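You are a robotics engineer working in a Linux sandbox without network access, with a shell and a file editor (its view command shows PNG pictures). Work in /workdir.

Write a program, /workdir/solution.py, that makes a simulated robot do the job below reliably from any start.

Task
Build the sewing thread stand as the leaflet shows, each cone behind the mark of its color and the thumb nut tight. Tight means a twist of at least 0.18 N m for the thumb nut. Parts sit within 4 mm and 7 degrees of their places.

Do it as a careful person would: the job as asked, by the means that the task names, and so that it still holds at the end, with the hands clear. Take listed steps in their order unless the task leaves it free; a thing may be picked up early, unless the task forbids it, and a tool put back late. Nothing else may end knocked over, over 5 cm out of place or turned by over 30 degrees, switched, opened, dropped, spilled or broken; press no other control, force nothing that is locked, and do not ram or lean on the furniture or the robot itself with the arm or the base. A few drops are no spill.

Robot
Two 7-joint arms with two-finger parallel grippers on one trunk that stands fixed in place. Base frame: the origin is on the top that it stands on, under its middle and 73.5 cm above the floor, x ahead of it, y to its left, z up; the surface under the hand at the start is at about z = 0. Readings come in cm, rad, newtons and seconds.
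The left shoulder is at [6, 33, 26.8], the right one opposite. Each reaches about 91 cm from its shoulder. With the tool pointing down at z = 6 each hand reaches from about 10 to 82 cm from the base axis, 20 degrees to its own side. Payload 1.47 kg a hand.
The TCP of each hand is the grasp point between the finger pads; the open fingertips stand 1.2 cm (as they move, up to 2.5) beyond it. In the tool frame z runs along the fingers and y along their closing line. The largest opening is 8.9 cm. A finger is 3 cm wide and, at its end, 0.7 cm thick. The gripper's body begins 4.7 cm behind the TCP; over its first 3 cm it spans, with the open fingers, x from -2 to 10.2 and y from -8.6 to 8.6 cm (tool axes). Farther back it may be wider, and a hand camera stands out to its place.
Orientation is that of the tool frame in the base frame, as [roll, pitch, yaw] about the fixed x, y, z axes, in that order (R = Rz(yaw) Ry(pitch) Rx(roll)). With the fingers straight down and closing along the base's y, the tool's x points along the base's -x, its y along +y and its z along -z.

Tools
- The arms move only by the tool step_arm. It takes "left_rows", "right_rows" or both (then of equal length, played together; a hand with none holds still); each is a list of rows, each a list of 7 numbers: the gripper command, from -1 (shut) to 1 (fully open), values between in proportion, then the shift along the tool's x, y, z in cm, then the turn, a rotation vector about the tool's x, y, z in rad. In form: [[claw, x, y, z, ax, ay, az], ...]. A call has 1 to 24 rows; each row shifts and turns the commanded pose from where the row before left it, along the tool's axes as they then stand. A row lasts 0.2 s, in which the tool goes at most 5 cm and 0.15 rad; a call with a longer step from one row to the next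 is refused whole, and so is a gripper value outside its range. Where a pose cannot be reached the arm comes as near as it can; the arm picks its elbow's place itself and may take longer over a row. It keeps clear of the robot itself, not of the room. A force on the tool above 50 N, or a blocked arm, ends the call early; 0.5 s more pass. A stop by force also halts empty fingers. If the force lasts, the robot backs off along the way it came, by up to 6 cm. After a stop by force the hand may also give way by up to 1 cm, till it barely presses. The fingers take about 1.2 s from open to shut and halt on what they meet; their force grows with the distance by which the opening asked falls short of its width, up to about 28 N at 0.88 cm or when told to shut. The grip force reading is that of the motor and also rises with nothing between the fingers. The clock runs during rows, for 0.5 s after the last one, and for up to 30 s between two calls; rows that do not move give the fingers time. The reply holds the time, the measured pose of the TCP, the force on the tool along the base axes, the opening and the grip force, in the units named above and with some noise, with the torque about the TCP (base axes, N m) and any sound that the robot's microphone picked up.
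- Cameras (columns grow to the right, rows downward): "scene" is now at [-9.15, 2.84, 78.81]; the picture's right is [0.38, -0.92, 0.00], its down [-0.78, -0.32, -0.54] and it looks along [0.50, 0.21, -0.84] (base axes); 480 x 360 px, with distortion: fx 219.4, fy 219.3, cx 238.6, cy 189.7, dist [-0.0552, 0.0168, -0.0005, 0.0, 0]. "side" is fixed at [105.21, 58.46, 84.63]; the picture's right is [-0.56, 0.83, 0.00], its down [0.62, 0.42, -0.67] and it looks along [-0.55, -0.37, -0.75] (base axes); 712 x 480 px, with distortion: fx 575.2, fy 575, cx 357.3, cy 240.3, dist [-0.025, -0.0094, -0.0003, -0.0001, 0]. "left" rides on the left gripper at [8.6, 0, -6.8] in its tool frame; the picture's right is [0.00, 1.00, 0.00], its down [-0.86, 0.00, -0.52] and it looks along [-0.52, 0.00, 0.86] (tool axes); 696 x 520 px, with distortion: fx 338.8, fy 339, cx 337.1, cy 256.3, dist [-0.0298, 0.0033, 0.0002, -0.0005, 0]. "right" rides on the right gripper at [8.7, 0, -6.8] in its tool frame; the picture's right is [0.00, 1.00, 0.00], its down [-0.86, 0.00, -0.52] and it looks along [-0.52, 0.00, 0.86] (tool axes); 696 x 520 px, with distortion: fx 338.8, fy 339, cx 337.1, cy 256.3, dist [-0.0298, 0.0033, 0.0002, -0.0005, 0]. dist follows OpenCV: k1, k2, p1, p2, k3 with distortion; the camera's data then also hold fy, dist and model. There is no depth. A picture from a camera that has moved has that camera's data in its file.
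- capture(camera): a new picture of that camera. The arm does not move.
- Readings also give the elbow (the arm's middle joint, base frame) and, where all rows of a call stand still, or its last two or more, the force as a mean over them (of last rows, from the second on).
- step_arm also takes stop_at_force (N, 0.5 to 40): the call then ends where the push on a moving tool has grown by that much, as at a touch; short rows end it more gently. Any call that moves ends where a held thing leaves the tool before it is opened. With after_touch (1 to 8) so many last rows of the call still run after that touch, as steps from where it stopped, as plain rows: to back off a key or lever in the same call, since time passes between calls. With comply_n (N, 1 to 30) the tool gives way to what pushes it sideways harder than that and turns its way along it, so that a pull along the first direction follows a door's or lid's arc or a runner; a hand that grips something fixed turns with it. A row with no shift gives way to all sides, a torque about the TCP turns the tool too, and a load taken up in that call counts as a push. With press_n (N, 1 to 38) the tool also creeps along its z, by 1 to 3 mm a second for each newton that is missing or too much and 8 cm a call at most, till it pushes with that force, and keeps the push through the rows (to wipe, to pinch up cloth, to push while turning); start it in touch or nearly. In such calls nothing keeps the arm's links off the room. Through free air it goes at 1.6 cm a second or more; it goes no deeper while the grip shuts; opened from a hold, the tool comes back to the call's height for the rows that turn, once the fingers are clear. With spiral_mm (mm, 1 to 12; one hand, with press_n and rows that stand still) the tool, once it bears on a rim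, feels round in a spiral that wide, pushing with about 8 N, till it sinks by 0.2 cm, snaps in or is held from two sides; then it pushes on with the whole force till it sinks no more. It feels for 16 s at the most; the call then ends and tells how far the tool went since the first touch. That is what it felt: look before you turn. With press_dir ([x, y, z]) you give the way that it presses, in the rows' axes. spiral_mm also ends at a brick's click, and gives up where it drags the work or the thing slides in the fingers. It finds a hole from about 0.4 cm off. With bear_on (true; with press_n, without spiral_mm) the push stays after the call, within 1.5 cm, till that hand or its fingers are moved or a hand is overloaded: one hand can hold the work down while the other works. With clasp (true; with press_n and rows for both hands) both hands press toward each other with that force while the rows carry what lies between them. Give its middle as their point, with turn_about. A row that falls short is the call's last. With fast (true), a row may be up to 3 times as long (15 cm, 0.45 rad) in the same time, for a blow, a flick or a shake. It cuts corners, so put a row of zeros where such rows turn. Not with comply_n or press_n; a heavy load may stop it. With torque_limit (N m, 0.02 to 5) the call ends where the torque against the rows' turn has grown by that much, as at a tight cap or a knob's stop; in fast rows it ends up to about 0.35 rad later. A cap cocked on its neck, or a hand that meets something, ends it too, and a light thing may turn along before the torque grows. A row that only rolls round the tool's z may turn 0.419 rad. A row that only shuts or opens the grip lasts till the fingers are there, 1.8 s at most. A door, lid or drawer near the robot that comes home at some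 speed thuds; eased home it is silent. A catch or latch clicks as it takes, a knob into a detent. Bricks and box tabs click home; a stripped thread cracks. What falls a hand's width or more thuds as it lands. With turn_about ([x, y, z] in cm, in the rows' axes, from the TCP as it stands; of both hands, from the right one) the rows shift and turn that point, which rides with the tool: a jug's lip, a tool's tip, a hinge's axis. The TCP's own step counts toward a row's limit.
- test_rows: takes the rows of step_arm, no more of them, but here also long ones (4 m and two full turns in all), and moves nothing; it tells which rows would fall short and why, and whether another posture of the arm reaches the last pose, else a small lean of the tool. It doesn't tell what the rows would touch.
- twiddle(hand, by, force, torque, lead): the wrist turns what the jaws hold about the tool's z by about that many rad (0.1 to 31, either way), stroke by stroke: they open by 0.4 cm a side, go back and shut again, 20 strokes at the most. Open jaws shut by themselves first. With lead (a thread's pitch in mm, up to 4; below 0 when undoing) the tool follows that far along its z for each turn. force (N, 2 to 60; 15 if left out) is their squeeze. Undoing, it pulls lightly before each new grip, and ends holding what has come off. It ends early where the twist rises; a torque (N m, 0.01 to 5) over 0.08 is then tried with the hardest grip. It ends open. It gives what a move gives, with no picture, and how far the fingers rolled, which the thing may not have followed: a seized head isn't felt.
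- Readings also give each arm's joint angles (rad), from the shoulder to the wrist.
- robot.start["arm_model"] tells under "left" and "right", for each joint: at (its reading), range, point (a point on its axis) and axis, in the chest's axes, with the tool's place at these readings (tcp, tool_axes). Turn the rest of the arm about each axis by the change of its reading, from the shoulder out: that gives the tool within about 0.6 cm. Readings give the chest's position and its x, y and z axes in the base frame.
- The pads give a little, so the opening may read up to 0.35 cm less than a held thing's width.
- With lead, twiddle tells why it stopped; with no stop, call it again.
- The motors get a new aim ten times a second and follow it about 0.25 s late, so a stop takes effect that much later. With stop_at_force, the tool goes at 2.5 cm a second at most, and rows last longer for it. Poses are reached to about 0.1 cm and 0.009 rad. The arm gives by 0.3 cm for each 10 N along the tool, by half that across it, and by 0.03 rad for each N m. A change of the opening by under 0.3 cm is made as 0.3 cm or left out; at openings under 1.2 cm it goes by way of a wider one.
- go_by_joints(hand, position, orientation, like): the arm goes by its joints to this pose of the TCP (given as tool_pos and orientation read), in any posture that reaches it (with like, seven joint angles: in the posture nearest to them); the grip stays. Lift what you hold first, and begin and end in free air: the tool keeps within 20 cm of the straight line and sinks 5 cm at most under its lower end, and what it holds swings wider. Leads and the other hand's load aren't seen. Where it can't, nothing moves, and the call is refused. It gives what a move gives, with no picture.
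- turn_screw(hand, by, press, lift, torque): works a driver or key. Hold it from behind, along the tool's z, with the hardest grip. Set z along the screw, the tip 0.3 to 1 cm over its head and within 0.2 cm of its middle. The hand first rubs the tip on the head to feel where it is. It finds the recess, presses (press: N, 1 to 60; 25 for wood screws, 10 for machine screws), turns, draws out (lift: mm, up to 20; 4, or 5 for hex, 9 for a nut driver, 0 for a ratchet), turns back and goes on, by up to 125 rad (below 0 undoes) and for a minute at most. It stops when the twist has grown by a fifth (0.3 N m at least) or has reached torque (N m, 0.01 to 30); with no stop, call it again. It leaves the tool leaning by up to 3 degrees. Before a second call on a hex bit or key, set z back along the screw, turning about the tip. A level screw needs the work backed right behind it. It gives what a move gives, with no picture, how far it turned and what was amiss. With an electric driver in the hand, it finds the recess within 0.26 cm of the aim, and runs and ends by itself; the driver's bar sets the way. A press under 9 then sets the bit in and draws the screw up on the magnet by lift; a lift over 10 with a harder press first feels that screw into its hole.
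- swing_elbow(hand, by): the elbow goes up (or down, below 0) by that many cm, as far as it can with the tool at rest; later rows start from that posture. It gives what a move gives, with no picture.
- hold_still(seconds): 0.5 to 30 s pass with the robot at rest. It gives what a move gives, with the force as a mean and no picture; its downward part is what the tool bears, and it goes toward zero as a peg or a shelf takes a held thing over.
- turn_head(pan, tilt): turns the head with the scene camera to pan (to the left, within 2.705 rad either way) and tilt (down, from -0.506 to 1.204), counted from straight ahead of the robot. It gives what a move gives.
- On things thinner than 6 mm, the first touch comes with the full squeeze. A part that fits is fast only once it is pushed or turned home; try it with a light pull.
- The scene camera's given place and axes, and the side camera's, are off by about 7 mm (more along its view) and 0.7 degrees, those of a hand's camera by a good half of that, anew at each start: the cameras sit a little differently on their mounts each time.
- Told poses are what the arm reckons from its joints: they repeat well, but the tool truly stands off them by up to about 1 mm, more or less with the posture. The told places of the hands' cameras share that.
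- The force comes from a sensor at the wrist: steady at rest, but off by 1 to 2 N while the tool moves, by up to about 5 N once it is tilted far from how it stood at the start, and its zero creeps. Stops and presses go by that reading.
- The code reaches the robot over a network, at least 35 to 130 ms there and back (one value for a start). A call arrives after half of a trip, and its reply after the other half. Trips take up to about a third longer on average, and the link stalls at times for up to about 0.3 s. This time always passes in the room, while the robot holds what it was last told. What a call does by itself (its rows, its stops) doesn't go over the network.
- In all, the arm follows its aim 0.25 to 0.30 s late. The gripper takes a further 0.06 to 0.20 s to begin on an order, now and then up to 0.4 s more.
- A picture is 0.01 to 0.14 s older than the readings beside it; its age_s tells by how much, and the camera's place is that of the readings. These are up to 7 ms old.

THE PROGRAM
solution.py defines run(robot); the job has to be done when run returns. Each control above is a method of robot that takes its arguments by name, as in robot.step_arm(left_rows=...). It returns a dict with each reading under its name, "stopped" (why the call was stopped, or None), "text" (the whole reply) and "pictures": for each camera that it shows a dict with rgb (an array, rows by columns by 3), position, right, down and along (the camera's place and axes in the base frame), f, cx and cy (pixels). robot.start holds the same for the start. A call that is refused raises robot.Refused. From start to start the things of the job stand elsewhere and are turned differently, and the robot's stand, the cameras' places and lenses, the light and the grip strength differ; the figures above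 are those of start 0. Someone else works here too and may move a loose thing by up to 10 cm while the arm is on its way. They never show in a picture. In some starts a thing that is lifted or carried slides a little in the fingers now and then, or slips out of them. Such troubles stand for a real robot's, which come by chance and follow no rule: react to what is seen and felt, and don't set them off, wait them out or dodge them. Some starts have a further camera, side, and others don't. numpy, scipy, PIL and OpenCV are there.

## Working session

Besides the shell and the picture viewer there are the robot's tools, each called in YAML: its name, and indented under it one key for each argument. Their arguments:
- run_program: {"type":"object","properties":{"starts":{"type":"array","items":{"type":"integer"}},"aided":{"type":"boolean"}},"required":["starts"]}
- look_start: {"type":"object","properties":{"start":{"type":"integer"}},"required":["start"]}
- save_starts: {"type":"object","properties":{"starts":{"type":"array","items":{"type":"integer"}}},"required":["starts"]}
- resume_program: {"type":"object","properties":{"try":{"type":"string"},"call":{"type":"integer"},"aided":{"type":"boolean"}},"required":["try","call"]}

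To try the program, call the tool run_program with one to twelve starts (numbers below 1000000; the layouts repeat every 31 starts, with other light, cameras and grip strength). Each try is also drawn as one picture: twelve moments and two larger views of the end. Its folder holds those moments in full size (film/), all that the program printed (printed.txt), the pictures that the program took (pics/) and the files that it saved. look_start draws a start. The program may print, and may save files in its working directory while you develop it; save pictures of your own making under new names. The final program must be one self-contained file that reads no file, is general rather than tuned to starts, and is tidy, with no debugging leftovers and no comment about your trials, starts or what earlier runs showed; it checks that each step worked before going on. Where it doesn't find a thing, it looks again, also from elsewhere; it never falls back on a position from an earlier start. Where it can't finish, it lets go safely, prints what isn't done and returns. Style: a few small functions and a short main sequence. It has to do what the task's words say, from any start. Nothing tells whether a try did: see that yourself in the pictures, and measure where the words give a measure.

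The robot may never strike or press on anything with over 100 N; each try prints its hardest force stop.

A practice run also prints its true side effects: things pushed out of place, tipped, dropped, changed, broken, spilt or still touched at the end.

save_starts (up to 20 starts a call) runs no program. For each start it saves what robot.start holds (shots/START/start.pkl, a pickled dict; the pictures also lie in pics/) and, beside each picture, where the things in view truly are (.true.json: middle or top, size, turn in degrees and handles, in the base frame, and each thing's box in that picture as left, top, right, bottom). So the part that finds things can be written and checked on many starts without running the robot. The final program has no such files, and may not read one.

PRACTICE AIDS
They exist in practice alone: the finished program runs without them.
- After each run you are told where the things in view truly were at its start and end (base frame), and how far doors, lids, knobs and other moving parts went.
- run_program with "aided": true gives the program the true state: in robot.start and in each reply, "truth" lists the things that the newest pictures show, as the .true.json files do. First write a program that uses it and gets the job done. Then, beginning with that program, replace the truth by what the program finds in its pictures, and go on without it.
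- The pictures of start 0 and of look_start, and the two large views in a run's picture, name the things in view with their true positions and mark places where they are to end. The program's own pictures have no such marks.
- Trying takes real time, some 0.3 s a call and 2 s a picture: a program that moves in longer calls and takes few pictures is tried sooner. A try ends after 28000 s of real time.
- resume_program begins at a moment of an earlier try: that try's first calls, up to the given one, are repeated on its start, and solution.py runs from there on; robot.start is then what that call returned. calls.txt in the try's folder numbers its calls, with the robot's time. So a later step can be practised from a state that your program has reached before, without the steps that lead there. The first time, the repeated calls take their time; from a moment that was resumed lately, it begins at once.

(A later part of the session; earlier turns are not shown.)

run_program:
  starts: [135,136,137,138,139,140,141,142,143,144,145]

```text
start 135: the program ran to its end; ended at 1197 s after 496 calls; force stops 0; side effects: none; picture: runs/025_start135/film.png
truly, at the start (base frame, cm): thread stand foot middle [50.6, 20.5, 2.6], turned 109.0 degrees; mast middle [68.0, 7.5, 8.7], turned 179.0 degrees; spindle middle [35.2, 18.7, 4.9], turned 179.0 degrees; cone holder middle [85.1, 7.5, 2.5], turned -39.0 degrees; red mini cone middle [25.5, 8.4, 4.5], turned 179.0 degrees; spindle middle [30.7, 18.8, 4.9], turned 179.0 degrees; cone holder middle [70.0, 32.6, 1.6], turned 160.0 degrees; yellow mini cone middle [76.0, 5.5, 4.5], turned -167.0 degrees; spindle middle [26.2, 18.9, 4.9], turned 179.0 degrees; cone holder middle [28.6, 28.3, 2.3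], turned -153.0 degrees; blue mini cone middle [35.0, 7.4, 4.5], turned 92.0 degrees; guide arm middle [75.8, 22.3, 2.5], turned 179.0 degrees; thumb nut middle [19.3, 22.0, 1.7], turned 179.0 degrees; thread stand leaflet middle [47.2, -11.5, 13.3], turned 175.0 degrees; thread stand parts board middle [51.1, 15.3, 1.6], turned 179.0 degrees
truly, at the end (base frame, cm): thread stand foot middle [50.6, 20.5, 2.6], turned 109.0 degrees; mast middle [46.9, 19.3, 10.0], turned 109.0 degrees; spindle middle [52.6, 21.3, 6.2], turned -23.0 degrees; cone holder middle [55.4, 13.1, 5.3], turned 40.0 degrees; red mini cone middle [55.5, 13.1, 7.7], turned 49.0 degrees; spindle middle [49.9, 29.3, 6.1], turned 17.0 degrees; cone holder middle [52.7, 21.3, 5.2], turned -47.0 degrees; yellow mini cone middle [52.7, 21.4, 7.6], turned -41.0 degrees; spindle middle [55.4, 13.2, 6.3], turned 33.0 degrees; cone holder middle [49.9, 29.2, 5.1], turned -26.0 degrees; blue mini cone middle [49.9, 29.2, 7.5], turned -54.0 degrees; guide arm middle [47.0, 19.5, 16.1], turned 107.0 degrees; thumb nut middle [46.9, 19.4, 17.3], turned -139.0 degrees; thread stand parts board middle [51.1, 15.3, 1.6], turned 179.0 degrees; thread stand leaflet middle [47.2, -11.5, 13.3], turned 175.0 degrees
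Setback: the holder is not where it was.
Setback: the holder could not be taken as it lay, so room was made.
The thread stand is built and its thumb nut is tight.

start 136: the program ran to its end; ended at 1031 s after 464 calls; force stops 0; side effects: none; picture: runs/025_start136/film.png
truly, at the start (base frame, cm): thread stand foot middle [50.0, 10.5, 2.7], turned -180.0 degrees; mast middle [67.0, 8.5, 8.7], turned -180.0 degrees; spindle middle [34.0, 19.0, 4.9], turned -180.0 degrees; cone holder middle [78.3, 16.8, 2.5], turned 57.0 degrees; red mini cone middle [24.5, 8.5, 4.5], turned -180.0 degrees; spindle middle [29.5, 19.0, 4.9], turned -180.0 degrees; cone holder middle [64.2, 33.7, 1.6], turned -74.0 degrees; yellow mini cone middle [82.9, 7.8, 4.5], turned 170.0 degrees; spindle middle [25.0, 19.0, 4.9], turned -180.0 degrees; cone holder middle [33.4, 30.5, 1.6], turned 83.0 degrees; blue mini cone middle [32.2, 8.5, 4.5], turned -180.0 degrees; guide arm middle [74.5, 23.5, 2.5], turned -180.0 degrees; thumb nut middle [16.0, 14.9, 1.7], turned 128.0 degrees; thread stand leaflet middle [51.2, -11.9, 13.3], turned 170.0 degrees; thread stand parts board middle [50.0, 16.0, 1.6], turned -180.0 degrees
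truly, at the end (base frame, cm): thread stand foot middle [50.0, 10.6, 2.7], turned 180.0 degrees; mast middle [50.0, 6.7, 10.1], turned 180.0 degrees; spindle middle [50.0, 12.7, 6.3], turned 20.0 degrees; cone holder middle [58.5, 12.7, 5.3], turned 43.0 degrees; red mini cone middle [58.5, 12.7, 7.8], turned 60.0 degrees; spindle middle [41.5, 12.7, 6.3], turned 27.0 degrees; cone holder middle [41.5, 12.7, 5.3], turned 44.0 degrees; yellow mini cone middle [49.9, 12.7, 7.8], turned 124.0 degrees; spindle middle [58.5, 12.7, 6.3], turned -88.0 degrees; cone holder middle [49.9, 12.7, 5.3], turned 97.0 degrees; blue mini cone middle [41.5, 12.6, 7.8], turned 165.0 degrees; guide arm middle [50.0, 6.7, 16.2], turned 179.0 degrees; thumb nut middle [50.0, 6.7, 17.4], turned -146.0 degrees; thread stand leaflet middle [51.2, -11.9, 13.3], turned 170.0 degrees; thread stand parts board middle [50.0, 16.0, 1.6], turned 180.0 degrees
Setback: the spindle slipped out.
The thread stand is built and its thumb nut is tight.

start 137: the program ran to its end; ended at 1093 s after 503 calls; force stops 0; side effects: none; picture: runs/025_start137/film.png
truly, at the start (base frame, cm): thread stand foot middle [51.3, 9.4, 2.7], turned -180.0 degrees; mast middle [68.3, 7.5, 8.7], turned -180.0 degrees; spindle middle [35.2, 17.8, 4.9], turned -180.0 degrees; cone holder middle [86.4, 8.2, 2.5], turned 157.0 degrees; red mini cone middle [22.0, 6.5, 4.5], turned -104.0 degrees; spindle middle [30.7, 17.7, 4.9], turned -180.0 degrees; cone holder middle [64.4, 28.2, 2.1], turned 175.0 degrees; yellow mini cone middle [75.3, 7.5, 4.5], turned -180.0 degrees; spindle middle [26.2, 17.7, 4.9], turned -180.0 degrees; cone holder middle [36.2, 33.0, 1.6], turned -180.0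 degrees; blue mini cone middle [33.5, 7.2, 4.5], turned -180.0 degrees; guide arm middle [75.7, 22.5, 2.5], turned -180.0 degrees; thumb nut middle [19.6, 14.6, 1.7], turned -78.0 degrees; thread stand leaflet middle [52.6, -10.1, 13.3], turned -178.0 degrees; thread stand parts board middle [51.2, 14.9, 1.6], turned -180.0 degrees
truly, at the end (base frame, cm): thread stand foot middle [51.3, 9.4, 2.7], turned -180.0 degrees; mast middle [51.3, 5.5, 10.1], turned -179.0 degrees; spindle middle [51.3, 11.5, 6.3], turned -153.0 degrees; cone holder middle [59.8, 11.6, 5.3], turned 99.0 degrees; red mini cone middle [59.8, 11.5, 7.8], turned -14.0 degrees; spindle middle [42.8, 11.5, 6.3], turned -154.0 degrees; cone holder middle [51.3, 11.5, 5.3], turned 144.0 degrees; yellow mini cone middle [51.2, 11.5, 7.8], turned 143.0 degrees; spindle middle [59.8, 11.6, 6.3], turned -119.0 degrees; cone holder middle [42.8, 11.5, 5.3], turned -30.0 degrees; blue mini cone middle [42.8, 11.5, 7.8], turned -180.0 degrees; guide arm middle [51.4, 5.5, 16.2], turned 179.0 degrees; thumb nut middle [51.3, 5.5, 17.4], turned 17.0 degrees; thread stand leaflet middle [52.6, -10.1, 13.3], turned -178.0 degrees; thread stand parts board middle [51.2, 14.9, 1.6], turned -180.0 degrees
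Setback: the holder slipped out.
Setback: the cone is not where it was.
The thread stand is built and its thumb nut is tight.

start 138: the program ran to its end; ended at 916 s after 414 calls; force stops 0; side effects: none; picture: runs/025_start138/film.png
truly, at the start (base frame, cm): thread stand foot middle [50.0, 10.5, 2.7], turned -180.0 degrees; mast middle [67.0, 8.5, 8.7], turned -180.0 degrees; spindle middle [34.0, 19.0, 4.9], turned -180.0 degrees; cone holder middle [81.4, -3.7, 1.6], turned -100.0 degrees; red mini cone middle [24.5, 8.5, 4.5], turned -180.0 degrees; spindle middle [29.5, 19.0, 4.9], turned -180.0 degrees; cone holder middle [53.7, 25.5, 2.5], turned 120.0 degrees; yellow mini cone middle [74.6, 9.3, 4.5], turned -127.0 degrees; spindle middle [25.0, 19.0, 4.9], turned -180.0 degrees; cone holder middle [43.9, 31.7, 1.6], turned 135.0 degrees; blue mini cone middle [33.3, 9.0, 4.5], turned 25.0 degrees; guide arm middle [74.5, 23.5, 2.5], turned -180.0 degrees; thumb nut middle [20.0, 20.6, 1.7], turned -2.0 degrees; thread stand leaflet middle [48.1, -9.3, 13.3], turned 175.0 degrees; thread stand parts board middle [50.0, 16.0, 1.6], turned -180.0 degrees
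truly, at the end (base frame, cm): thread stand foot middle [50.0, 10.5, 2.7], turned 180.0 degrees; mast middle [50.0, 6.7, 10.1], turned 179.0 degrees; spindle middle [50.0, 12.7, 6.3], turned -165.0 degrees; cone holder middle [58.5, 12.6, 5.3], turned -160.0 degrees; red mini cone middle [58.6, 12.6, 7.8], turned 15.0 degrees; spindle middle [41.5, 12.7, 6.3], turned -151.0 degrees; cone holder middle [50.0, 12.7, 5.3], turned 73.0 degrees; yellow mini cone middle [50.0, 12.8, 7.8], turned 144.0 degrees; spindle middle [58.5, 12.7, 6.3], turned -134.0 degrees; cone holder middle [41.5, 12.8, 5.3], turned -89.0 degrees; blue mini cone middle [41.6, 12.8, 7.8], turned -140.0 degrees; guide arm middle [50.0, 6.7, 16.2], turned 177.0 degrees; thumb nut middle [50.0, 6.7, 17.4], turned 79.0 degrees; thread stand leaflet middle [48.1, -9.3, 13.3], turned 175.0 degrees; thread stand parts board middle [50.0, 16.0, 1.6], turned 180.0 degrees
The thread stand is built and its thumb nut is tight.

start 139: the program ran to its end; ended at 1168 s after 511 calls; force stops 0; side effects: none; picture: runs/025_start139/film.png
truly, at the start (base frame, cm): thread stand foot middle [52.7, 19.1, 2.6], turned 84.0 degrees; mast middle [71.9, 8.0, 8.7], turned -180.0 degrees; spindle middle [38.9, 18.3, 4.9], turned -180.0 degrees; cone holder middle [66.9, 33.0, 1.6], turned 29.0 degrees; red mini cone middle [29.4, 7.8, 4.5], turned -180.0 degrees; spindle middle [34.4, 18.3, 4.9], turned -180.0 degrees; cone holder middle [69.2, 16.2, 2.5], turned -33.0 degrees; yellow mini cone middle [78.9, 8.0, 4.5], turned -180.0 degrees; spindle middle [29.9, 18.3, 4.9], turned -180.0 degrees; cone holder middle [35.0, 26.7, 2.5], turned -103.0 degrees; blue mini cone middle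 [37.1, 7.8, 4.5], turned -180.0 degrees; guide arm middle [79.4, 23.0, 2.5], turned -180.0 degrees; thumb nut middle [22.9, 21.3, 1.7], turned -180.0 degrees; thread stand leaflet middle [52.5, -7.7, 13.3], turned -180.0 degrees; thread stand parts board middle [54.9, 15.4, 1.6], turned -180.0 degrees
truly, at the end (base frame, cm): thread stand foot middle [52.7, 19.1, 2.6], turned 84.0 degrees; mast middle [48.9, 19.6, 9.9], turned 82.0 degrees; spindle middle [54.9, 19.0, 6.2], turned -36.0 degrees; cone holder middle [55.7, 27.4, 5.1], turned 24.0 degrees; red mini cone middle [54.1, 10.5, 7.7], turned 25.0 degrees; spindle middle [55.7, 27.4, 6.1], turned 10.0 degrees; cone holder middle [54.9, 18.9, 5.2], turned -70.0 degrees; yellow mini cone middle [54.9, 18.9, 7.6], turned 71.0 degrees; spindle middle [54.0, 10.5, 6.3], turned 25.0 degrees; cone holder middle [54.1, 10.5, 5.3], turned 72.0 degrees; blue mini cone middle [55.8, 27.5, 7.5], turned 54.0 degrees; guide arm middle [48.9, 19.6, 16.1], turned -99.0 degrees; thumb nut middle [48.9, 19.7, 17.3], turned -149.0 degrees; thread stand leaflet middle [52.5, -7.7, 13.3], turned -180.0 degrees; thread stand parts board middle [54.9, 15.4, 1.6], turned -180.0 degrees
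Setback: the cone slipped out.
Setback: the cone slipped out.
The thread stand is built and its thumb nut is tight.

start 140: the program ran to its end; ended at 1116 s after 510 calls; force stops 0; side effects: none; picture: runs/025_start140/film.png
truly, at the start (base frame, cm): thread stand foot middle [50.0, 10.5, 2.7], turned -180.0 degrees; mast middle [67.0, 8.5, 8.7], turned -180.0 degrees; spindle middle [34.0, 19.0, 4.9], turned -180.0 degrees; cone holder middle [58.1, 33.2, 1.6], turned 25.0 degrees; red mini cone middle [24.5, 8.5, 4.5], turned -180.0 degrees; spindle middle [29.5, 19.0, 4.9], turned -180.0 degrees; cone holder middle [79.8, -2.9, 1.6], turned 95.0 degrees; yellow mini cone middle [84.7, 8.7, 4.5], turned -84.0 degrees; spindle middle [25.0, 19.0, 4.9], turned -180.0 degrees; cone holder middle [18.0, 32.3, 1.6], turned -115.0 degrees; blue mini cone middle [31.4, 9.7, 4.5], turned 37.0 degrees; guide arm middle [74.5, 23.5, 2.5], turned -180.0 degrees; thumb nut middle [19.6, 18.9, 1.7], turned -72.0 degrees; thread stand leaflet middle [48.2, -11.6, 13.3], turned 175.0 degrees; thread stand parts board middle [50.0, 16.0, 1.6], turned -180.0 degrees
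truly, at the end (base frame, cm): thread stand foot middle [50.0, 10.5, 2.7], turned 180.0 degrees; mast middle [50.0, 6.7, 10.1], turned 0.0 degrees; spindle middle [50.0, 12.7, 6.3], turned -164.0 degrees; cone holder middle [50.1, 12.7, 5.3], turned -33.0 degrees; red mini cone middle [58.5, 12.6, 7.8], turned -123.0 degrees; spindle middle [41.5, 12.7, 6.3], turned -152.0 degrees; cone holder middle [58.6, 12.6, 5.3], turned 51.0 degrees; yellow mini cone middle [50.2, 12.6, 7.8], turned -174.0 degrees; spindle middle [58.5, 12.7, 6.3], turned -135.0 degrees; cone holder middle [41.5, 12.8, 5.3], turned 80.0 degrees; blue mini cone middle [41.6, 12.8, 7.8], turned 22.0 degrees; guide arm middle [50.0, 6.7, 16.2], turned 178.0 degrees; thumb nut middle [50.0, 6.7, 17.4], turned -151.0 degrees; thread stand leaflet middle [48.2, -11.6, 13.3], turned 175.0 degrees; thread stand parts board middle [50.0, 16.0, 1.6], turned 180.0 degrees
Setback: the mast slipped out.
Setback: the cone is not where it was.
The thread stand is built and its thumb nut is tight.

start 141: the program ran to its end; ended at 895 s after 395 calls; force stops 0; side effects: none; picture: runs/025_start141/film.png
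truly, at the start (base frame, cm): thread stand foot middle [50.0, 10.6, 2.7], turned -180.0 degrees; mast middle [67.0, 8.5, 8.7], turned -180.0 degrees; spindle middle [34.0, 19.0, 4.9], turned -180.0 degrees; cone holder middle [58.1, 21.4, 2.5], turned -175.0 degrees; red mini cone middle [24.5, 8.5, 4.5], turned -180.0 degrees; spindle middle [29.5, 19.0, 4.9], turned -180.0 degrees; cone holder middle [63.8, 31.8, 1.6], turned -132.0 degrees; yellow mini cone middle [74.3, 7.1, 4.5], turned -144.0 degrees; spindle middle [25.0, 19.0, 4.9], turned -180.0 degrees; cone holder middle [21.0, -6.1, 1.6], turned -113.0 degrees; blue mini cone middle [32.2, 8.5, 4.5], turned -180.0 degrees; guide arm middle [74.5, 23.5, 2.5], turned -180.0 degrees; thumb nut middle [18.0, 22.0, 1.7], turned -180.0 degrees; thread stand leaflet middle [51.5, -10.4, 13.3], turned 176.0 degrees; thread stand parts board middle [50.0, 16.0, 1.6], turned -180.0 degrees
truly, at the end (base frame, cm): thread stand foot middle [50.0, 10.6, 2.7], turned -180.0 degrees; mast middle [50.0, 6.7, 10.1], turned 179.0 degrees; spindle middle [50.0, 12.7, 6.3], turned -165.0 degrees; cone holder middle [50.0, 12.7, 5.3], turned 141.0 degrees; red mini cone middle [58.7, 12.8, 7.8], turned 15.0 degrees; spindle middle [41.5, 12.7, 6.3], turned -151.0 degrees; cone holder middle [58.6, 12.7, 5.3], turned -165.0 degrees; yellow mini cone middle [50.0, 12.7, 7.8], turned 156.0 degrees; spindle middle [58.5, 12.7, 6.3], turned -122.0 degrees; cone holder middle [41.5, 12.7, 5.3], turned -82.0 degrees; blue mini cone middle [41.5, 12.7, 7.8], turned 15.0 degrees; guide arm middle [50.1, 6.7, 16.2], turned 178.0 degrees; thumb nut middle [50.0, 6.7, 17.4], turned -96.0 degrees; thread stand leaflet middle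 [51.5, -10.4, 13.3], turned 176.0 degrees; thread stand parts board middle [50.0, 16.0, 1.6], turned -180.0 degrees
The thread stand is built and its thumb nut is tight.

start 142: the program ran to its end; ended at 905 s after 409 calls; force stops 0; side effects: none; picture: runs/025_start142/film.png
truly, at the start (base frame, cm): thread stand foot middle [50.0, 10.5, 2.7], turned -180.0 degrees; mast middle [67.0, 8.5, 8.7], turned -180.0 degrees; spindle middle [34.0, 19.0, 4.9], turned -180.0 degrees; cone holder middle [68.0, 31.7, 1.6], turned 12.0 degrees; red mini cone middle [24.5, 8.5, 4.5], turned -180.0 degrees; spindle middle [29.5, 19.0, 4.9], turned -180.0 degrees; cone holder middle [46.7, 22.8, 2.5], turned -58.0 degrees; yellow mini cone middle [73.4, 10.3, 4.5], turned -125.0 degrees; spindle middle [25.0, 19.0, 4.9], turned -180.0 degrees; cone holder middle [11.1, 13.9, 2.3], turned -95.0 degrees; blue mini cone middle [32.2, 8.5, 4.5], turned -180.0 degrees; guide arm middle [74.5, 23.5, 2.5], turned -180.0 degrees; thumb nut middle [18.0, 22.0, 1.7], turned -180.0 degrees; thread stand leaflet middle [49.8, -11.4, 13.3], turned 177.0 degrees; thread stand parts board middle [50.0, 16.0, 1.6], turned -180.0 degrees
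truly, at the end (base frame, cm): thread stand foot middle [50.0, 10.5, 2.7], turned 180.0 degrees; mast middle [50.0, 6.7, 10.1], turned 179.0 degrees; spindle middle [50.0, 12.7, 6.3], turned -165.0 degrees; cone holder middle [58.5, 12.6, 5.3], turned -17.0 degrees; red mini cone middle [58.4, 12.6, 7.8], turned 15.0 degrees; spindle middle [41.5, 12.7, 6.3], turned -150.0 degrees; cone holder middle [50.0, 12.7, 5.3], turned -88.0 degrees; yellow mini cone middle [50.0, 12.8, 7.8], turned 174.0 degrees; spindle middle [58.5, 12.7, 6.3], turned -135.0 degrees; cone holder middle [41.5, 12.7, 5.3], turned 175.0 degrees; blue mini cone middle [41.4, 12.7, 7.8], turned 165.0 degrees; guide arm middle [50.0, 6.7, 16.2], turned 177.0 degrees; thumb nut middle [50.0, 6.7, 17.4], turned -96.0 degrees; thread stand leaflet middle [49.8, -11.4, 13.3], turned 177.0 degrees; thread stand parts board middle [50.0, 16.0, 1.6], turned 180.0 degrees
The thread stand is built and its thumb nut is tight.

start 143: the program ran to its end; ended at 1134 s after 492 calls; force stops 0; side effects: none; picture: runs/025_start143/film.png
truly, at the start (base frame, cm): thread stand foot middle [49.9, 10.1, 2.7], turned 179.0 degrees; mast middle [66.8, 7.6, 8.7], turned 179.0 degrees; spindle middle [34.0, 18.9, 4.9], turned 179.0 degrees; cone holder middle [85.6, 2.0, 2.3], turned 82.0 degrees; red mini cone middle [24.3, 8.6, 4.5], turned 179.0 degrees; spindle middle [29.6, 19.0, 4.9], turned 179.0 degrees; cone holder middle [69.5, 32.5, 1.6], turned -161.0 degrees; yellow mini cone middle [72.7, 6.2, 4.5], turned 27.0 degrees; spindle middle [25.1, 19.1, 4.9], turned 179.0 degrees; cone holder middle [22.1, 31.6, 1.6], turned -143.0 degrees; blue mini cone middle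 [32.0, 8.4, 4.5], turned 179.0 degrees; guide arm middle [74.6, 22.4, 2.5], turned 179.0 degrees; thumb nut middle [19.9, 20.1, 1.7], turned -79.0 degrees; thread stand leaflet middle [50.2, -9.9, 13.3], turned -177.0 degrees; thread stand parts board middle [50.0, 15.5, 1.6], turned 179.0 degrees
truly, at the end (base frame, cm): thread stand foot middle [49.9, 10.1, 2.7], turned 179.0 degrees; mast middle [49.8, 6.2, 10.1], turned 176.0 degrees; spindle middle [50.0, 12.2, 6.3], turned -168.0 degrees; cone holder middle [58.4, 11.9, 5.3], turned -87.0 degrees; red mini cone middle [58.4, 11.9, 7.8], turned 7.0 degrees; spindle middle [41.5, 12.4, 6.3], turned -153.0 degrees; cone holder middle [50.0, 12.1, 5.3], turned 134.0 degrees; yellow mini cone middle [50.0, 12.1, 7.8], turned -50.0 degrees; spindle middle [58.4, 12.0, 6.3], turned -138.0 degrees; cone holder middle [41.5, 12.4, 5.3], turned 36.0 degrees; blue mini cone middle [41.6, 12.4, 7.8], turned 13.0 degrees; guide arm middle [49.9, 6.2, 16.2], turned 174.0 degrees; thumb nut middle [49.8, 6.2, 17.4], turned 5.0 degrees; thread stand leaflet middle [50.2, -9.9, 13.3], turned -177.0 degrees; thread stand parts board middle [50.0, 15.5, 1.6], turned 179.0 degrees
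Setback: the holder is not where it was.
Setback: the holder could not be taken as it lay, so room was made.
The thread stand is built and its thumb nut is tight.

start 144: the program ran to its end; ended at 924 s after 400 calls; force stops 0; side effects: none; picture: runs/025_start144/film.png
truly, at the start (base frame, cm): thread stand foot middle [50.0, 10.6, 2.7], turned -180.0 degrees; mast middle [67.0, 8.5, 8.7], turned -180.0 degrees; spindle middle [34.0, 19.0, 4.9], turned -180.0 degrees; cone holder middle [60.4, 33.4, 1.6], turned 67.0 degrees; red mini cone middle [24.5, 8.5, 4.5], turned -180.0 degrees; spindle middle [29.5, 19.0, 4.9], turned -180.0 degrees; cone holder middle [77.7, -5.2, 1.6], turned -96.0 degrees; yellow mini cone middle [74.0, 8.5, 4.5], turned -180.0 degrees; spindle middle [25.0, 19.0, 4.9], turned -180.0 degrees; cone holder middle [18.2, 27.2, 2.5], turned 7.0 degrees; blue mini cone middle [32.2, 8.5, 4.5], turned -180.0 degrees; guide arm middle [74.5, 23.5, 2.5], turned -180.0 degrees; thumb nut middle [18.0, 22.0, 1.7], turned -180.0 degrees; thread stand leaflet middle [47.5, -11.2, 13.3], turned -180.0 degrees; thread stand parts board middle [50.0, 16.0, 1.6], turned -180.0 degrees
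truly, at the end (base frame, cm): thread stand foot middle [50.0, 10.6, 2.7], turned -180.0 degrees; mast middle [50.0, 6.7, 10.1], turned 179.0 degrees; spindle middle [50.0, 12.7, 6.3], turned -165.0 degrees; cone holder middle [50.1, 12.8, 5.3], turned 6.0 degrees; red mini cone middle [58.5, 12.7, 7.8], turned 15.0 degrees; spindle middle [41.5, 12.7, 6.3], turned -150.0 degrees; cone holder middle [58.5, 12.7, 5.3], turned -171.0 degrees; yellow mini cone middle [50.1, 12.8, 7.8], turned 120.0 degrees; spindle middle [58.5, 12.7, 6.3], turned -135.0 degrees; cone holder middle [41.5, 12.7, 5.3], turned -142.0 degrees; blue mini cone middle [41.4, 12.7, 7.8], turned 165.0 degrees; guide arm middle [50.0, 6.7, 16.2], turned 178.0 degrees; thumb nut middle [50.0, 6.7, 17.4], turned -97.0 degrees; thread stand leaflet middle [47.5, -11.2, 13.3], turned -180.0 degrees; thread stand parts board middle [50.0, 16.0, 1.6], turned -180.0 degrees
The thread stand is built and its thumb nut is tight.

start 145: the program ran to its end; ended at 917 s after 403 calls; force stops 0; side effects: none; picture: runs/025_start145/film.png
truly, at the start (base frame, cm): thread stand foot middle [50.0, 10.6, 2.7], turned -180.0 degrees; mast middle [67.0, 8.5, 8.7], turned -180.0 degrees; spindle middle [34.0, 19.0, 4.9], turned -180.0 degrees; cone holder middle [71.0, 31.2, 1.6], turned 62.0 degrees; red mini cone middle [24.5, 8.5, 4.5], turned -180.0 degrees; spindle middle [29.5, 19.0, 4.9], turned -180.0 degrees; cone holder middle [54.0, 21.5, 2.5], turned -76.0 degrees; yellow mini cone middle [83.2, 6.6, 4.5], turned 46.0 degrees; spindle middle [25.0, 19.0, 4.9], turned -180.0 degrees; cone holder middle [36.2, 27.6, 2.5], turned 0.0 degrees; blue mini cone middle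 [32.2, 8.5, 4.5], turned -180.0 degrees; guide arm middle [74.5, 23.5, 2.5], turned -180.0 degrees; thumb nut middle [18.7, 12.1, 1.7], turned 179.0 degrees; thread stand leaflet middle [47.6, -9.6, 13.3], turned 179.0 degrees; thread stand parts board middle [50.0, 16.0, 1.6], turned -180.0 degrees
truly, at the end (base frame, cm): thread stand foot middle [50.0, 10.6, 2.7], turned -180.0 degrees; mast middle [50.0, 6.7, 10.1], turned -180.0 degrees; spindle middle [50.0, 12.7, 6.3], turned -166.0 degrees; cone holder middle [58.5, 12.7, 5.3], turned 17.0 degrees; red mini cone middle [58.5, 12.7, 7.8], turned 15.0 degrees; spindle middle [41.5, 12.7, 6.3], turned -150.0 degrees; cone holder middle [50.0, 12.6, 5.3], turned -121.0 degrees; yellow mini cone middle [49.9, 12.6, 7.8], turned -30.0 degrees; spindle middle [58.5, 12.7, 6.3], turned -135.0 degrees; cone holder middle [41.5, 12.7, 5.3], turned 165.0 degrees; blue mini cone middle [41.5, 12.7, 7.8], turned 15.0 degrees; guide arm middle [50.0, 6.8, 16.2], turned 180.0 degrees; thumb nut middle [50.0, 6.7, 17.4], turned -104.0 degrees; thread stand leaflet middle [47.6, -9.6, 13.3], turned 179.0 degrees; thread stand parts board middle [50.0, 16.0, 1.6], turned -180.0 degrees
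The thread stand is built and its thumb nut is tight.
```

```bash
cd /workdir && cat dev/ends.py && python dev/ends.py 025 && ls runs/025_start143 runs/025_start143/film | head -50; grep -n -i "guide" solution.py | head -60
```

```text
import sys,glob,cv2,numpy as np
tiles=[]
for r in sorted(glob.glob('/workdir/runs/%s_start*'%sys.argv[1])):
    P=sorted(glob.glob(r+'/pics/*left.png'))
    im=cv2.imread(P[-3]); im=cv2.resize(im[70:400,150:530],None,fx=.75,fy=.75,interpolation=cv2.INTER_AREA)
    cv2.putText(im,r.split('start')[1],(4,22),0,0.8,(255,255,255),2); tiles.append(im)
while len(tiles)%4: tiles.append(tiles[0]*0)
cv2.imwrite('/workdir/pics/ends.png',np.vstack([np.hstack(tiles[i:i+4]) for i in range(0,len(tiles),4)]))
runs/025_start143:
calls.txt
film
film.png
pics
printed.txt
solution.py

runs/025_start143/film:
00_0s.png
01_37s.png
02_87s.png
03_137s.png
04_175s.png
05_254s.png
06_318s.png
07_445s.png
08_580s.png
09_814s.png
10_1011s.png
11_1134s.png
230:GUIDE = Shape(
305:    "guide": Kind(TWO_WAYS + [flipped(GUIDE) @ heading for heading in TWO_WAYS], 2.0, 0.26, [
309:        *[by_its_faces(0, GUIDE.height, 0.1, along)._replace(leans=leans, tilts=[turn(x=40)])
561:    "guide": Search(GUIDE, standing([2.1], range(0, 180, 5)), 0.9, (0.6, 0.4, 0.4, 0.03, 0.02, 0.05), 0.55,
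562:                    tumbled(GUIDE, 6, (0, 6, 13, 22, 32, 43), [turn(x=x) for x in (0, 40, -40, 90)]),
1063:COUNTS = {"cone": 3, "guide": 1, "mast": 1, "holder": 3, "nut": 1, "spindle": 3}
1290:    if thing.name == "guide":
1492:    guide = Step("guide", shift(z=SADDLE_FLOOR), mast)
1493:    return [mast, *spindles.values(), *holders, *cones, guide, Step("nut", shift(z=1.5), guide)]
1624:    foot_seen = step.name not in ("guide", "nut") and follow_foot(bench, [view])
1626:        wobble = (0.1, 0.1, 0.05, 0.01, 0.01, 0.03) if post.name == "guide" else (0.04, 0.04, 0.01, 0.025, 0.025, 0.05)
1688:    """Turn the thumb nut down till it is tight on the guide arm."""
1704:    if (inv(place_of(bench, step.onto)) @ nut.pose)[2, 3] > GUIDE.height + 0.35:
1705:        raise Setback("the thumb nut is not down on the guide arm")
```

```bash
cd /workdir && for s in 135 136 137 138 139 140 141 142 143 144 145; do echo "== $s"; grep -i twiddle runs/025_start$s/calls.txt | cut -c1-260; done; ls dev
```

```text
== 135
477 1071.0 s twiddle
478 1134.7 s twiddle
479 1169.9 s twiddle
== 136
445 915.5 s twiddle
446 978.3 s twiddle
447 1003.9 s twiddle
== 137
484 976.7 s twiddle
485 1039.3 s twiddle
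486 1064.6 s twiddle
== 138
395 794.0 s twiddle
396 856.2 s twiddle
397 891.3 s twiddle
== 139
492 1052.0 s twiddle
493 1114.5 s twiddle
494 1139.7 s twiddle
== 140
491 993.1 s twiddle
492 1054.8 s twiddle
493 1090.6 s twiddle
== 141
376 773.9 s twiddle
377 835.7 s twiddle
378 870.9 s twiddle
== 142
390 783.1 s twiddle
391 845.2 s twiddle
392 880.4 s twiddle
== 143
473 1010.8 s twiddle
474 1072.8 s twiddle
475 1108.6 s twiddle
== 144
381 801.7 s twiddle
382 863.5 s twiddle
383 898.5 s twiddle
== 145
384 795.5 s twiddle
385 857.6 s twiddle
386 892.5 s twiddle
ba.py
cal.pkl
cam.py
col.py
dims.py
dims2.py
dims3.py
e1.py
e2.py
e3.py
e4.py
e5.py
e6.py
e7.py
e8.py
ends.py
final_024.py
kin.py
lg.sh
m0.pkl
off.py
sub.py
t1.py
t10.py
t11.py
t12.py
t13.pkl
t13.py
t14.py
t15.py
t16.py
t17.py
t18.py
t19.py
t2.py
t20.py
t21.py
t22.py
t23.py
t24.py
t25.py
t26.py
t3.py
t4.py
t5.py
t6.py
t7.py
t8.py
t9.py
tri.py
v.py
x_lib.py
z.py
z2.py
z3.py
```

View /workdir/pics/ends.png

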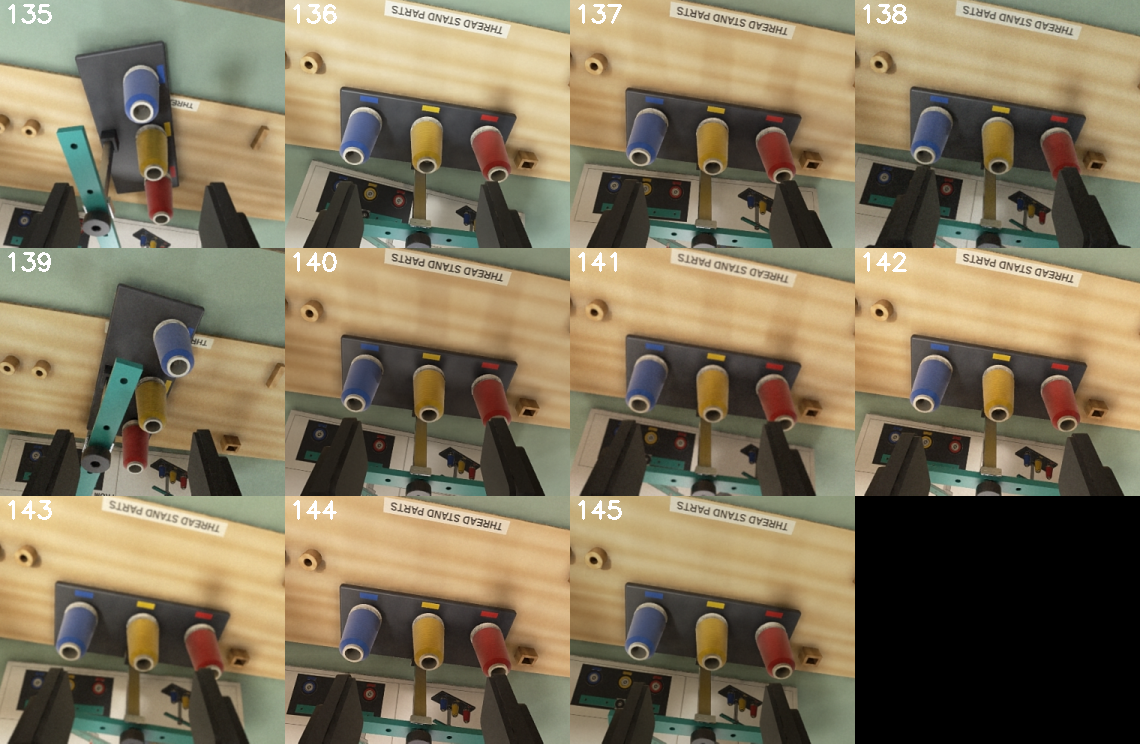

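```bash
cd /workdir && sed -n 195,320p solution.py; sed -n 1470,1690p solution.py
```

```text
        sight = eye[..., None, :] - rows[:, :3]
        level = np.hypot(sight[..., 0], sight[..., 1]) + 1e-9
        cos = ((radius + taper * sight[..., 2]) / level).clip(-1, 1)
        sin = side * np.sqrt(1 - cos ** 2)
        x, y = sight[..., 0] / level, sight[..., 1] / level
        outward = np.stack([x * cos - y * sin, y * cos + x * sin, 0 * x], -1)
        return rows[:, :3] + radius[:, None] * outward, rows[:, 3:6] + taper[:, None] * outward


# ----------------------------------------------------------------- the kit

BOARD_TOP = 0.9
BOSSES = (-8.5, 0.0, 8.5)
SOCKET_Y, MARK_Y = -6.0, 2.65
PLATE_TOP, SADDLE_FLOOR = 1.4, 13.5

FOOT = Shape(
    box(25.0, 11.2, 0, 1.2, "t", y=-2.13), box(24.4, 10.6, 1.2, PLATE_TOP, y=-2.13),
    box(2.66, 2.15, PLATE_TOP, 3.57, "t", y=SOCKET_Y), box(1.67, 1.19, 3.57, 3.57, "t", y=SOCKET_Y),
    *[rod(1.22, 1.22, PLATE_TOP, 2.67, "t", x) for x in BOSSES],
    *[hole(0.45, 2.67, x) for x in BOSSES],
    *[box(2.43, 0.83, PLATE_TOP, PLATE_TOP, "t", x, MARK_Y) for x in BOSSES])
MAST = Shape(
    box(1.58, 1.08, 0, 12.95, "bs"),
    box(2.35, 2.86, 12.95, SADDLE_FLOOR, "b"),
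    box(2.35, 2.36, SADDLE_FLOOR, SADDLE_FLOOR, "t"),
    *[box(2.35, 0.25, SADDLE_FLOOR, 13.9, "t", y=y) for y in (-1.305, 1.305)],
    rod(0.39, 0.39, SADDLE_FLOOR, 15.4, "ts"))
SPINDLE = Shape(rod(0.28, 0.4, 0, 0.12, "b"), rod(0.4, 0.4, 0.12, 7.88, "bts"), rod(0.4, 0.28, 7.88, 8.0, "t"))
HOLDER = Shape(
    rod(2.21, 2.21, 0, 0.4, "bt"), rod(1.255, 1.255, 0.4, 1.8, "s"),
    rod(1.255, 0.96, 1.8, 3.2, "ts"), hole(0.49, 3.2), hole(0.49, 0))
CONE = Shape(
    rod(2.18, 2.18, 0, 0.5, "b"), rod(2.2, 1.71, 0.5, 6.49, "ts"), rod(1.7, 1.16, 6.49, 6.84),
    rod(1.155, 1.155, 6.84, 7.24, "bt"), hole(0.89, 7.24))
GUIDE = Shape(
    box(21.0, 2.2, 0, 0.8, "bts"), hole(0.45, 0), hole(0.45, 0.8),
    *[hole(0.27, z, x) for z in (0, 0.8) for x in (-9.0, -3.5, 3.5, 9.0)])
NUT = Shape(
    rod(1.03, 1.03, 0, 0.45, "b"), rod(1.39, 1.39, 0.45, 1.5, "bs"), rod(1.39, 1.354, 1.5, 1.6, "t"),
    hole(0.48, 1.6), hole(0.48, 0), spacing=0.25)
CUPS = Shape(
    box(2.7, 2.2, BOARD_TOP, 3.1, "t", 17.0, -7.5), rod(0.6, 0.6, BOARD_TOP, 1.8, "", -32.0, 6.0),
    *[rod(1.14, 1.14, BOARD_TOP, 1.85, "t", x, 3.0) for x in (-16.0, -20.5, -25.0)],
    *[box(1.0, 3.6, BOARD_TOP, 2.1, "", x, 7.5) for x in (18.5, 30.5)])
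BOARD = Shape(box(76.0, 23.5, -3.0, BOARD_TOP, "t"), *CUPS.solids)
LEAFLET = Shape(box(42.0, 30.0, -8.0, 0, y=15.0), box(42.0, 9.5, 0, 0, "t", y=4.75),
                box(15.1, 6.8, 0, 0, "t", 10.05, 4.6))
LEAFLET_SLOPE = 60.4
TABLE = Shape(box(200.0, 200.0, -5.0, 0, "t"))
PILLAR = Shape(rod(6.4, 6.4, 0, 2.0, "t"), rod(5.2, 5.2, 2.0, 16.0), rod(6.5, 6.5, 16.0, 33.0))
TRUNK = Shape(rod(5.2, 5.2, 0, 8.0, "t"), box(21.0, 6.5, 7.0, 11.5, x=-2.0), rod(3.5, 3.5, 11.5, 40.0, x=-2.5))


class Grip(NamedTuple):
    """A way to hold a part."""
    width: float          # between the fingers
    tips: float           # height of the fingertips over the part's underside
    leans: tuple          # of the hand against the part's axis, the best first
    tilts: list           # of the part, at which it can be set down from this grip
    bite: float = None    # for a part on its side: how far the fingertips reach past its axis
    along: float = 0      # how far from that axis it is gripped
    base: np.ndarray = np.eye(4)    # the frame in which all this is meant


class Kind(NamedTuple):
    """How a kind of part is handled."""
    turns: list           # after which it looks the same
    depth: float          # how far it sinks into or over what takes it
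    play: float           # it is home when it stops less than this over its place
    grips: list           # for a standing part first, then for a fallen one


def flipped(shape):
    return shift(z=shape.height) @ turn(x=180)


def by_its_faces(low, high, tips, along=0):
    """A grip for a part on its side, on the faces at two heights of it."""
    return Grip(high - low, tips, (0,), LEVEL, along=along, base=shift(z=(low + high) / 2) @ turn(x=90))


def tilted(*angles):
    return [turn(y=angle) for angle in angles]


ROUND, TWO_WAYS = [turn(z=angle) for angle in range(0, 360, 15)], [np.eye(4), turn(z=180)]
LEVEL, FLAT = tilted(0), tilted(90, -90)
SIDEWAYS = (80, 70, 90, 60, 105, -85, -105, 120, -65)
BY_AN_END = [(9.7, (20, 35, 50)), (-9.7, (-20, -35, -50))]
KINDS = {
    "mast": Kind(TWO_WAYS, 2.2, 0.4, [
        Grip(2.9, 11.9, (0, 15, 30, -15), LEVEL),
        *[Grip(width, tips, SIDEWAYS, FLAT, bite, base=turn(z=face))
          for tips in (8.0, 9.6, 5.5, 2.0) for width, bite, face in ((1.1, 0.7, 0), (1.6, 0.5, 90))]]),
    "spindle": Kind(ROUND + [flipped(SPINDLE) @ heading for heading in ROUND], 1.4, 0.4, [
        Grip(0.8, 5.0, (15, 25, 5, 35, 45, -15), LEVEL),
        *[Grip(0.8, tips, SIDEWAYS, FLAT, 0.1) for tips in (4.0, 5.6, 2.6)],
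        *[by_its_faces(0, SPINDLE.height, -0.12, along) for along in (0, 1.3, -1.3)]]),
    "holder": Kind(ROUND, 6.6, 0.4, [
        Grip(2.45, 0.7, (25, 35, 15, 45, 55, 0, -15), LEVEL), Grip(2.45, 1.1, (25, 45, 0, -20), LEVEL),
        Grip(2.45, 0.7, (90, 100, -90), tilted(35, -35, 114, -114), 0.4),
        Grip(4.4, -0.4, (60, 80, 100, -60, -90, 120, -120), tilted(35, -35, 114, -114), 1.0),
        Grip(4.4, 2.2, (20, 0, 40, -20), tilted(50, -50, 0), base=flipped(HOLDER)),
        by_its_faces(0, 0.4, 1.45), by_its_faces(0, HOLDER.height, -0.2)]),
    "cone": Kind(ROUND, 6.1, 0.4, [
        Grip(3.8, 3.2, (20, 30, 10, 0, 40, -15, 50), LEVEL), Grip(3.7, 4.2, (20, 0, 40), LEVEL),
        *[Grip(width, tips, SIDEWAYS, LEVEL + FLAT, bite) for width, tips, bite in (
            (3.9, 2.8, 1.4), (3.7, 4.2, 0.7), (4.1, 0.8, 0.7))],
        by_its_faces(0, CONE.height, -0.7), Grip(4.2, 4.5, (60, -50, 20, 0), FLAT + LEVEL, base=flipped(CONE))]),
    "guide": Kind(TWO_WAYS + [flipped(GUIDE) @ heading for heading in TWO_WAYS], 2.0, 0.26, [
        Grip(2.2, -0.3, (10, 0, 20, -10), LEVEL, along=3.2),
        *[Grip(2.2, 0.25, (0, 8, -8), LEVEL, along=along) for along in (3.2, 5.5, -3.2, 8.5, -7.0)],
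        *[Grip(2.2, 0.25, leans, LEVEL, along=along) for along, leans in BY_AN_END],
        *[by_its_faces(0, GUIDE.height, 0.1, along)._replace(leans=leans, tilts=[turn(x=40)])
          for along, leans in [(3.2, (0,)), (7.0, (0,)), *BY_AN_END]]]),
    "nut": Kind(ROUND, 0.5, 0.26, [
        Grip(2.75, 0.4, (0, 10, -10, 20, -20, 30, 45), LEVEL),
        Grip(2.75, 0.1, (60, 75, -55, -75, 90), tilted(25, -25) + FLAT, 1.0),
        Grip(2.75, 0.3, (58, 52), FLAT, 1.5, base=flipped(NUT)), by_its_faces(0, NUT.height, -0.3),
        Grip(2.75, 0.25, (0, 15, -15, 30, 45), LEVEL, base=flipped(NUT))])}


@lru_cache
def hand_shape(gap):
    """The gripper with its camera, in the tool frame."""
    def __str__(self):
        return f"{self.colour} {self.name}".strip()

    @property
    def level(self):
        """The height of the place over the foot's underside."""
        return self.place[2, 3] + (self.onto.level if self.onto else 0)

    @property
    def root(self):
        return self.onto.root if self.onto else self

    def takes(self, part):
        return (part.name, part.colour) == (self.name, self.colour)


def leaflet_steps(marks):
    """The parts in the leaflet's order; of three alike, the middle one first."""
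    mast = Step("mast", shift(0, SOCKET_Y, PLATE_TOP))
    spindles = {marks[k]: Step("spindle", shift(BOSSES[k], 0, PLATE_TOP)) for k in (1, 0, 2)}
    holders = [Step("holder", shift(z=1.4), spindle) for spindle in spindles.values()]
    cones = [Step("cone", shift(z=1.9), spindle, colour) for colour, spindle in spindles.items()]
    guide = Step("guide", shift(z=SADDLE_FLOOR), mast)
    return [mast, *spindles.values(), *holders, *cones, guide, Step("nut", shift(z=1.5), guide)]


def place_of(bench, step, above=0.0):
    """The part's pose at its place, or on its way there; mast and spindles stand loose and may lean."""
    foot = bench.foot.pose
    pose = upright(bench.fitted.get(step.onto, bench.foot).pose @ step.place @ shift(z=above), foot)
    return pose @ shift(z=step.level + above - (inv(foot) @ pose)[2, 3])


def is_seated(bench, step, pose):
    centre = shift(z=SEARCHES[step.name].shape.height / 2)
    offsets = [step_of(inv(place_of(bench, step) @ centre) @ pose @ heading @ centre)
               for heading in KINDS[step.name].turns]
    offset = min(offsets, key=lambda offset: norm(offset[3:]))
    lowest = -1.05 if step.name == "nut" else -0.35
    return norm(offset[:2]) < 0.4 and lowest < offset[2] < 0.33 and norm(offset[3:5]) < 0.12 and abs(offset[5]) < 0.14


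def is_gone(bench, step, views):
    """Whether the views show that a fitted part is no longer in its place."""
    thing = bench.fitted[step]
    others = bench.around(thing)
    if not is_in_sight(thing.shape, thing.pose, views, others):
        return False
    pose = locate(thing.shape, views, thing.pose, (0.1, 0.1, 0.1, 0.02, 0.02, 0), others)
    return support(thing.shape, pose, views, others) < 0.5 * SEARCHES[thing.name].least \
        or not is_seated(bench, step, pose)


def check_fitted(bench, views):
    """Follow the foot, and count as loose again what has left its place on it."""
    if not follow_foot(bench, views):
        for foot in find("foot", 1, views, [bench.leaflet]):
            bench.move_foot(foot.pose)
    for step in reversed(list(bench.fitted)):
        if is_gone(bench, step, views):
            bench.loose.append(bench.fitted.pop(step))


def check_loose(bench, views):
    """Keep the loose parts that are still about where they were."""
    for part in [part for part in bench.loose if part is not bench.arm.held]:
        seen, quality = fit_to(views, part.name, part.pose, bench.around(part))
        if quality < SEARCHES[part.name].least:
            bench.forget(part)
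        elif quality > support(part.shape, part.pose, views, bench.around(part)) + 0.05:
            part.pose = seen.pose


def check_place(bench, step, views):
    """A part that lies on or in the place of a step, confirmed from close by; as a list."""
    def found_in(some_views):
        guesses = [place_of(bench, step, above) for above in (0, 0.7, KINDS[step.name].depth)]
        fits = [fit_to(some_views, step.name, guess, bench.things) for guess in guesses]
        return pick(fits, 1, SEARCHES[step.name].least)

    hints = found_in(views)
    return hints and found_in(views_round(bench, middle(hints[0]), 25, 3))


def survey(bench):
    """Look the bench over again; where a part is missing, from other places too."""
    if not bench.arm.held:
        bench.arm.grip(FULL_GAP)
    views = overview(bench)
    find_furniture(bench, views)
    check_fitted(bench, views)
    check_loose(bench, views)
    for step in bench.steps:
        if step not in bench.fitted and step.onto in (None, *bench.fitted) and bench.missing(step.name):
            bench.loose += check_place(bench, step, views)
    hunt_missing(bench, views)
    for scatter, rightward in ((8, 0), (4, 24)):
        if bench.missing_names():
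            hunt_missing(bench, overview(bench, scatter, rightward))


def next_step(bench):
    return next((step for step in bench.steps if step not in bench.fitted), None)


def goal_of(bench, step):
    turns = [heading for heading in KINDS[step.name].turns if heading[2, 2] > 0]
    return Goal(lambda grip: [place_of(bench, step) @ heading for heading in turns], KINDS[step.name].depth)


def take_part(bench, step):
    """Take the nearest part for a step. Where it cannot be put in directly, make room and look again."""
    place, goal = place_of(bench, step), goal_of(bench, step)
    parts = sorted(filter(step.takes, bench.loose), key=lambda part: norm(middle(part) - place[:3, 3]))
    for part in parts:
        plan = plan_carry(bench.arm, part, goal, bench.things)
        if plan:
            return take(bench, part, plan)
        if make_room(bench, part, goal):
            raise Setback(f"the {step} could not be taken as it lay, so room was made")
    raise Lost(f"the {step} cannot be reached" if parts else f"no {step} was found")


def stacks_near(bench, part):
    """The loose parts and the stacks of fitted ones round a part, the nearest first."""
    stacks = [[other] for other in bench.loose if other is not part]
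    stacks += [[bench.fitted[step] for step in bench.steps if step.root is root and step in bench.fitted]
               for root in bench.fitted if root is root.root]
    gaps = [norm((middle(stack[0]) - middle(part))[:2]) for stack in stacks]
    return [stacks[k] for k in np.argsort(gaps) if gaps[k] < 15]


def make_room(bench, part, goal):
    """Set aside a part that cannot be put in as it lies, or what is in the way; tells whether it did."""
    def is_free_without(stack, target):
        return bool(plan_carry(bench.arm, part, target, [thing for thing in bench.things if thing not in stack]))

    for stack in stacks_near(bench, part):
        if stack[0] in bench.loose and is_free_without(stack, goal) and set_aside(bench, stack[0], part):
            return True
    for slants in (STRAIGHT, SLANTED):
        anywhere = aside(bench, part, part, ANY_WAY, slants)
        for _ in range(len(bench.steps) if is_free_without(bench.parts, anywhere) else 0):
            if set_aside(bench, part, part, slants):
                return True
            stacks = sorted(stacks_near(bench, part), key=lambda stack: not is_free_without(stack, anywhere))
            if not any(set_aside(bench, stack[-1], part) for stack in stacks):
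                break
    return False


def sight_place(bench, step, view):
    """Correct the pose of what the part of a step goes on."""
    post = bench.fitted.get(step.onto)
    foot_seen = step.name not in ("guide", "nut") and follow_foot(bench, [view])
    if post:
        wobble = (0.1, 0.1, 0.05, 0.01, 0.01, 0.03) if post.name == "guide" else (0.04, 0.04, 0.01, 0.025, 0.025, 0.05)
        sight(bench, [view], post, wobble)
        if not is_seated(bench, step.onto, post.pose):
            raise Lost(f"the {step.onto} has left its place", post)
    elif not foot_seen:
        raise Lost("the foot is not where it was")


def seat(bench, step, heading):
    """Thread the held part in and lower it home; where it lands on a rim, look again and hop aside."""
    arm, kind = bench.arm, KINDS[step.name]
    centre_on(arm, place_of(bench, step, kind.depth + 1.0) @ heading)
    for hop in HOPS:
        entry = place_of(bench, step, kind.depth) @ heading @ frame(hop)
        place = place_of(bench, step) @ heading @ frame(hop / 2)
        if height_over(arm, entry) > -0.24:
            centre_on(arm, shift(z=0.35) @ entry)
            lower_to(arm, shift(z=-0.4) @ entry, 0.12, 4)
        else:
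            centre_on(arm, shift(z=height_over(arm, place)) @ place)
        if height_over(arm, entry) < -0.24 and lower_to(arm, place, 0.25, 6) < kind.play:
            return
        arm.slide(shift(z=0.45) @ arm.pose)
        view = arm.look()
        check_grip(bench, view)
        with suppress(Lost):    # from here the part may hide its place
            sight_place(bench, step, view)
    raise Setback(f"the {step} did not go in")


def put_in(bench, step):
    """Fit a part to the stand and see that it sits in its place."""
    arm = bench.arm
    if arm.held and not step.takes(arm.held):
        put_away(bench)
    if not arm.held:
        take_part(bench, step)
    part = arm.held
    heading = inv(place_of(bench, step)) @ hover_by(bench, goal_of(bench, step))
    view = arm.look()
    check_grip(bench, view)
    sight_place(bench, step, view)
    seat(bench, step, heading)
    let_go(arm)
    sight(bench, [arm.look()], part, (0.1, 0.1, 0.1, 0.04, 0.04, 0.03))
    if not is_seated(bench, step, part.pose):
        raise Lost(f"the {step} does not sit in its place", part)
    return part


def fit(bench, step):
    """Do one step; a part that slipped out over its place may be home already."""
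    home = [part for part in filter(step.takes, bench.loose)
            if part is not bench.arm.held and is_seated(bench, step, part.pose)]
    part = home[0] if home else put_in(bench, step)
    if part.pose[2, 2] < 0:
        part.pose = part.pose @ flipped(part.shape)
    bench.loose.remove(part)
    bench.fitted[step] = part


def tighten(bench, step):
    """Turn the thumb nut down till it is tight on the guide arm."""
    arm, nut, grip = bench.arm, bench.fitted[step], KINDS["nut"].grips[0]
    nut.pose, grasp = upright(nut.pose, bench.foot.pose), grasp_pose(grip, 0)
```

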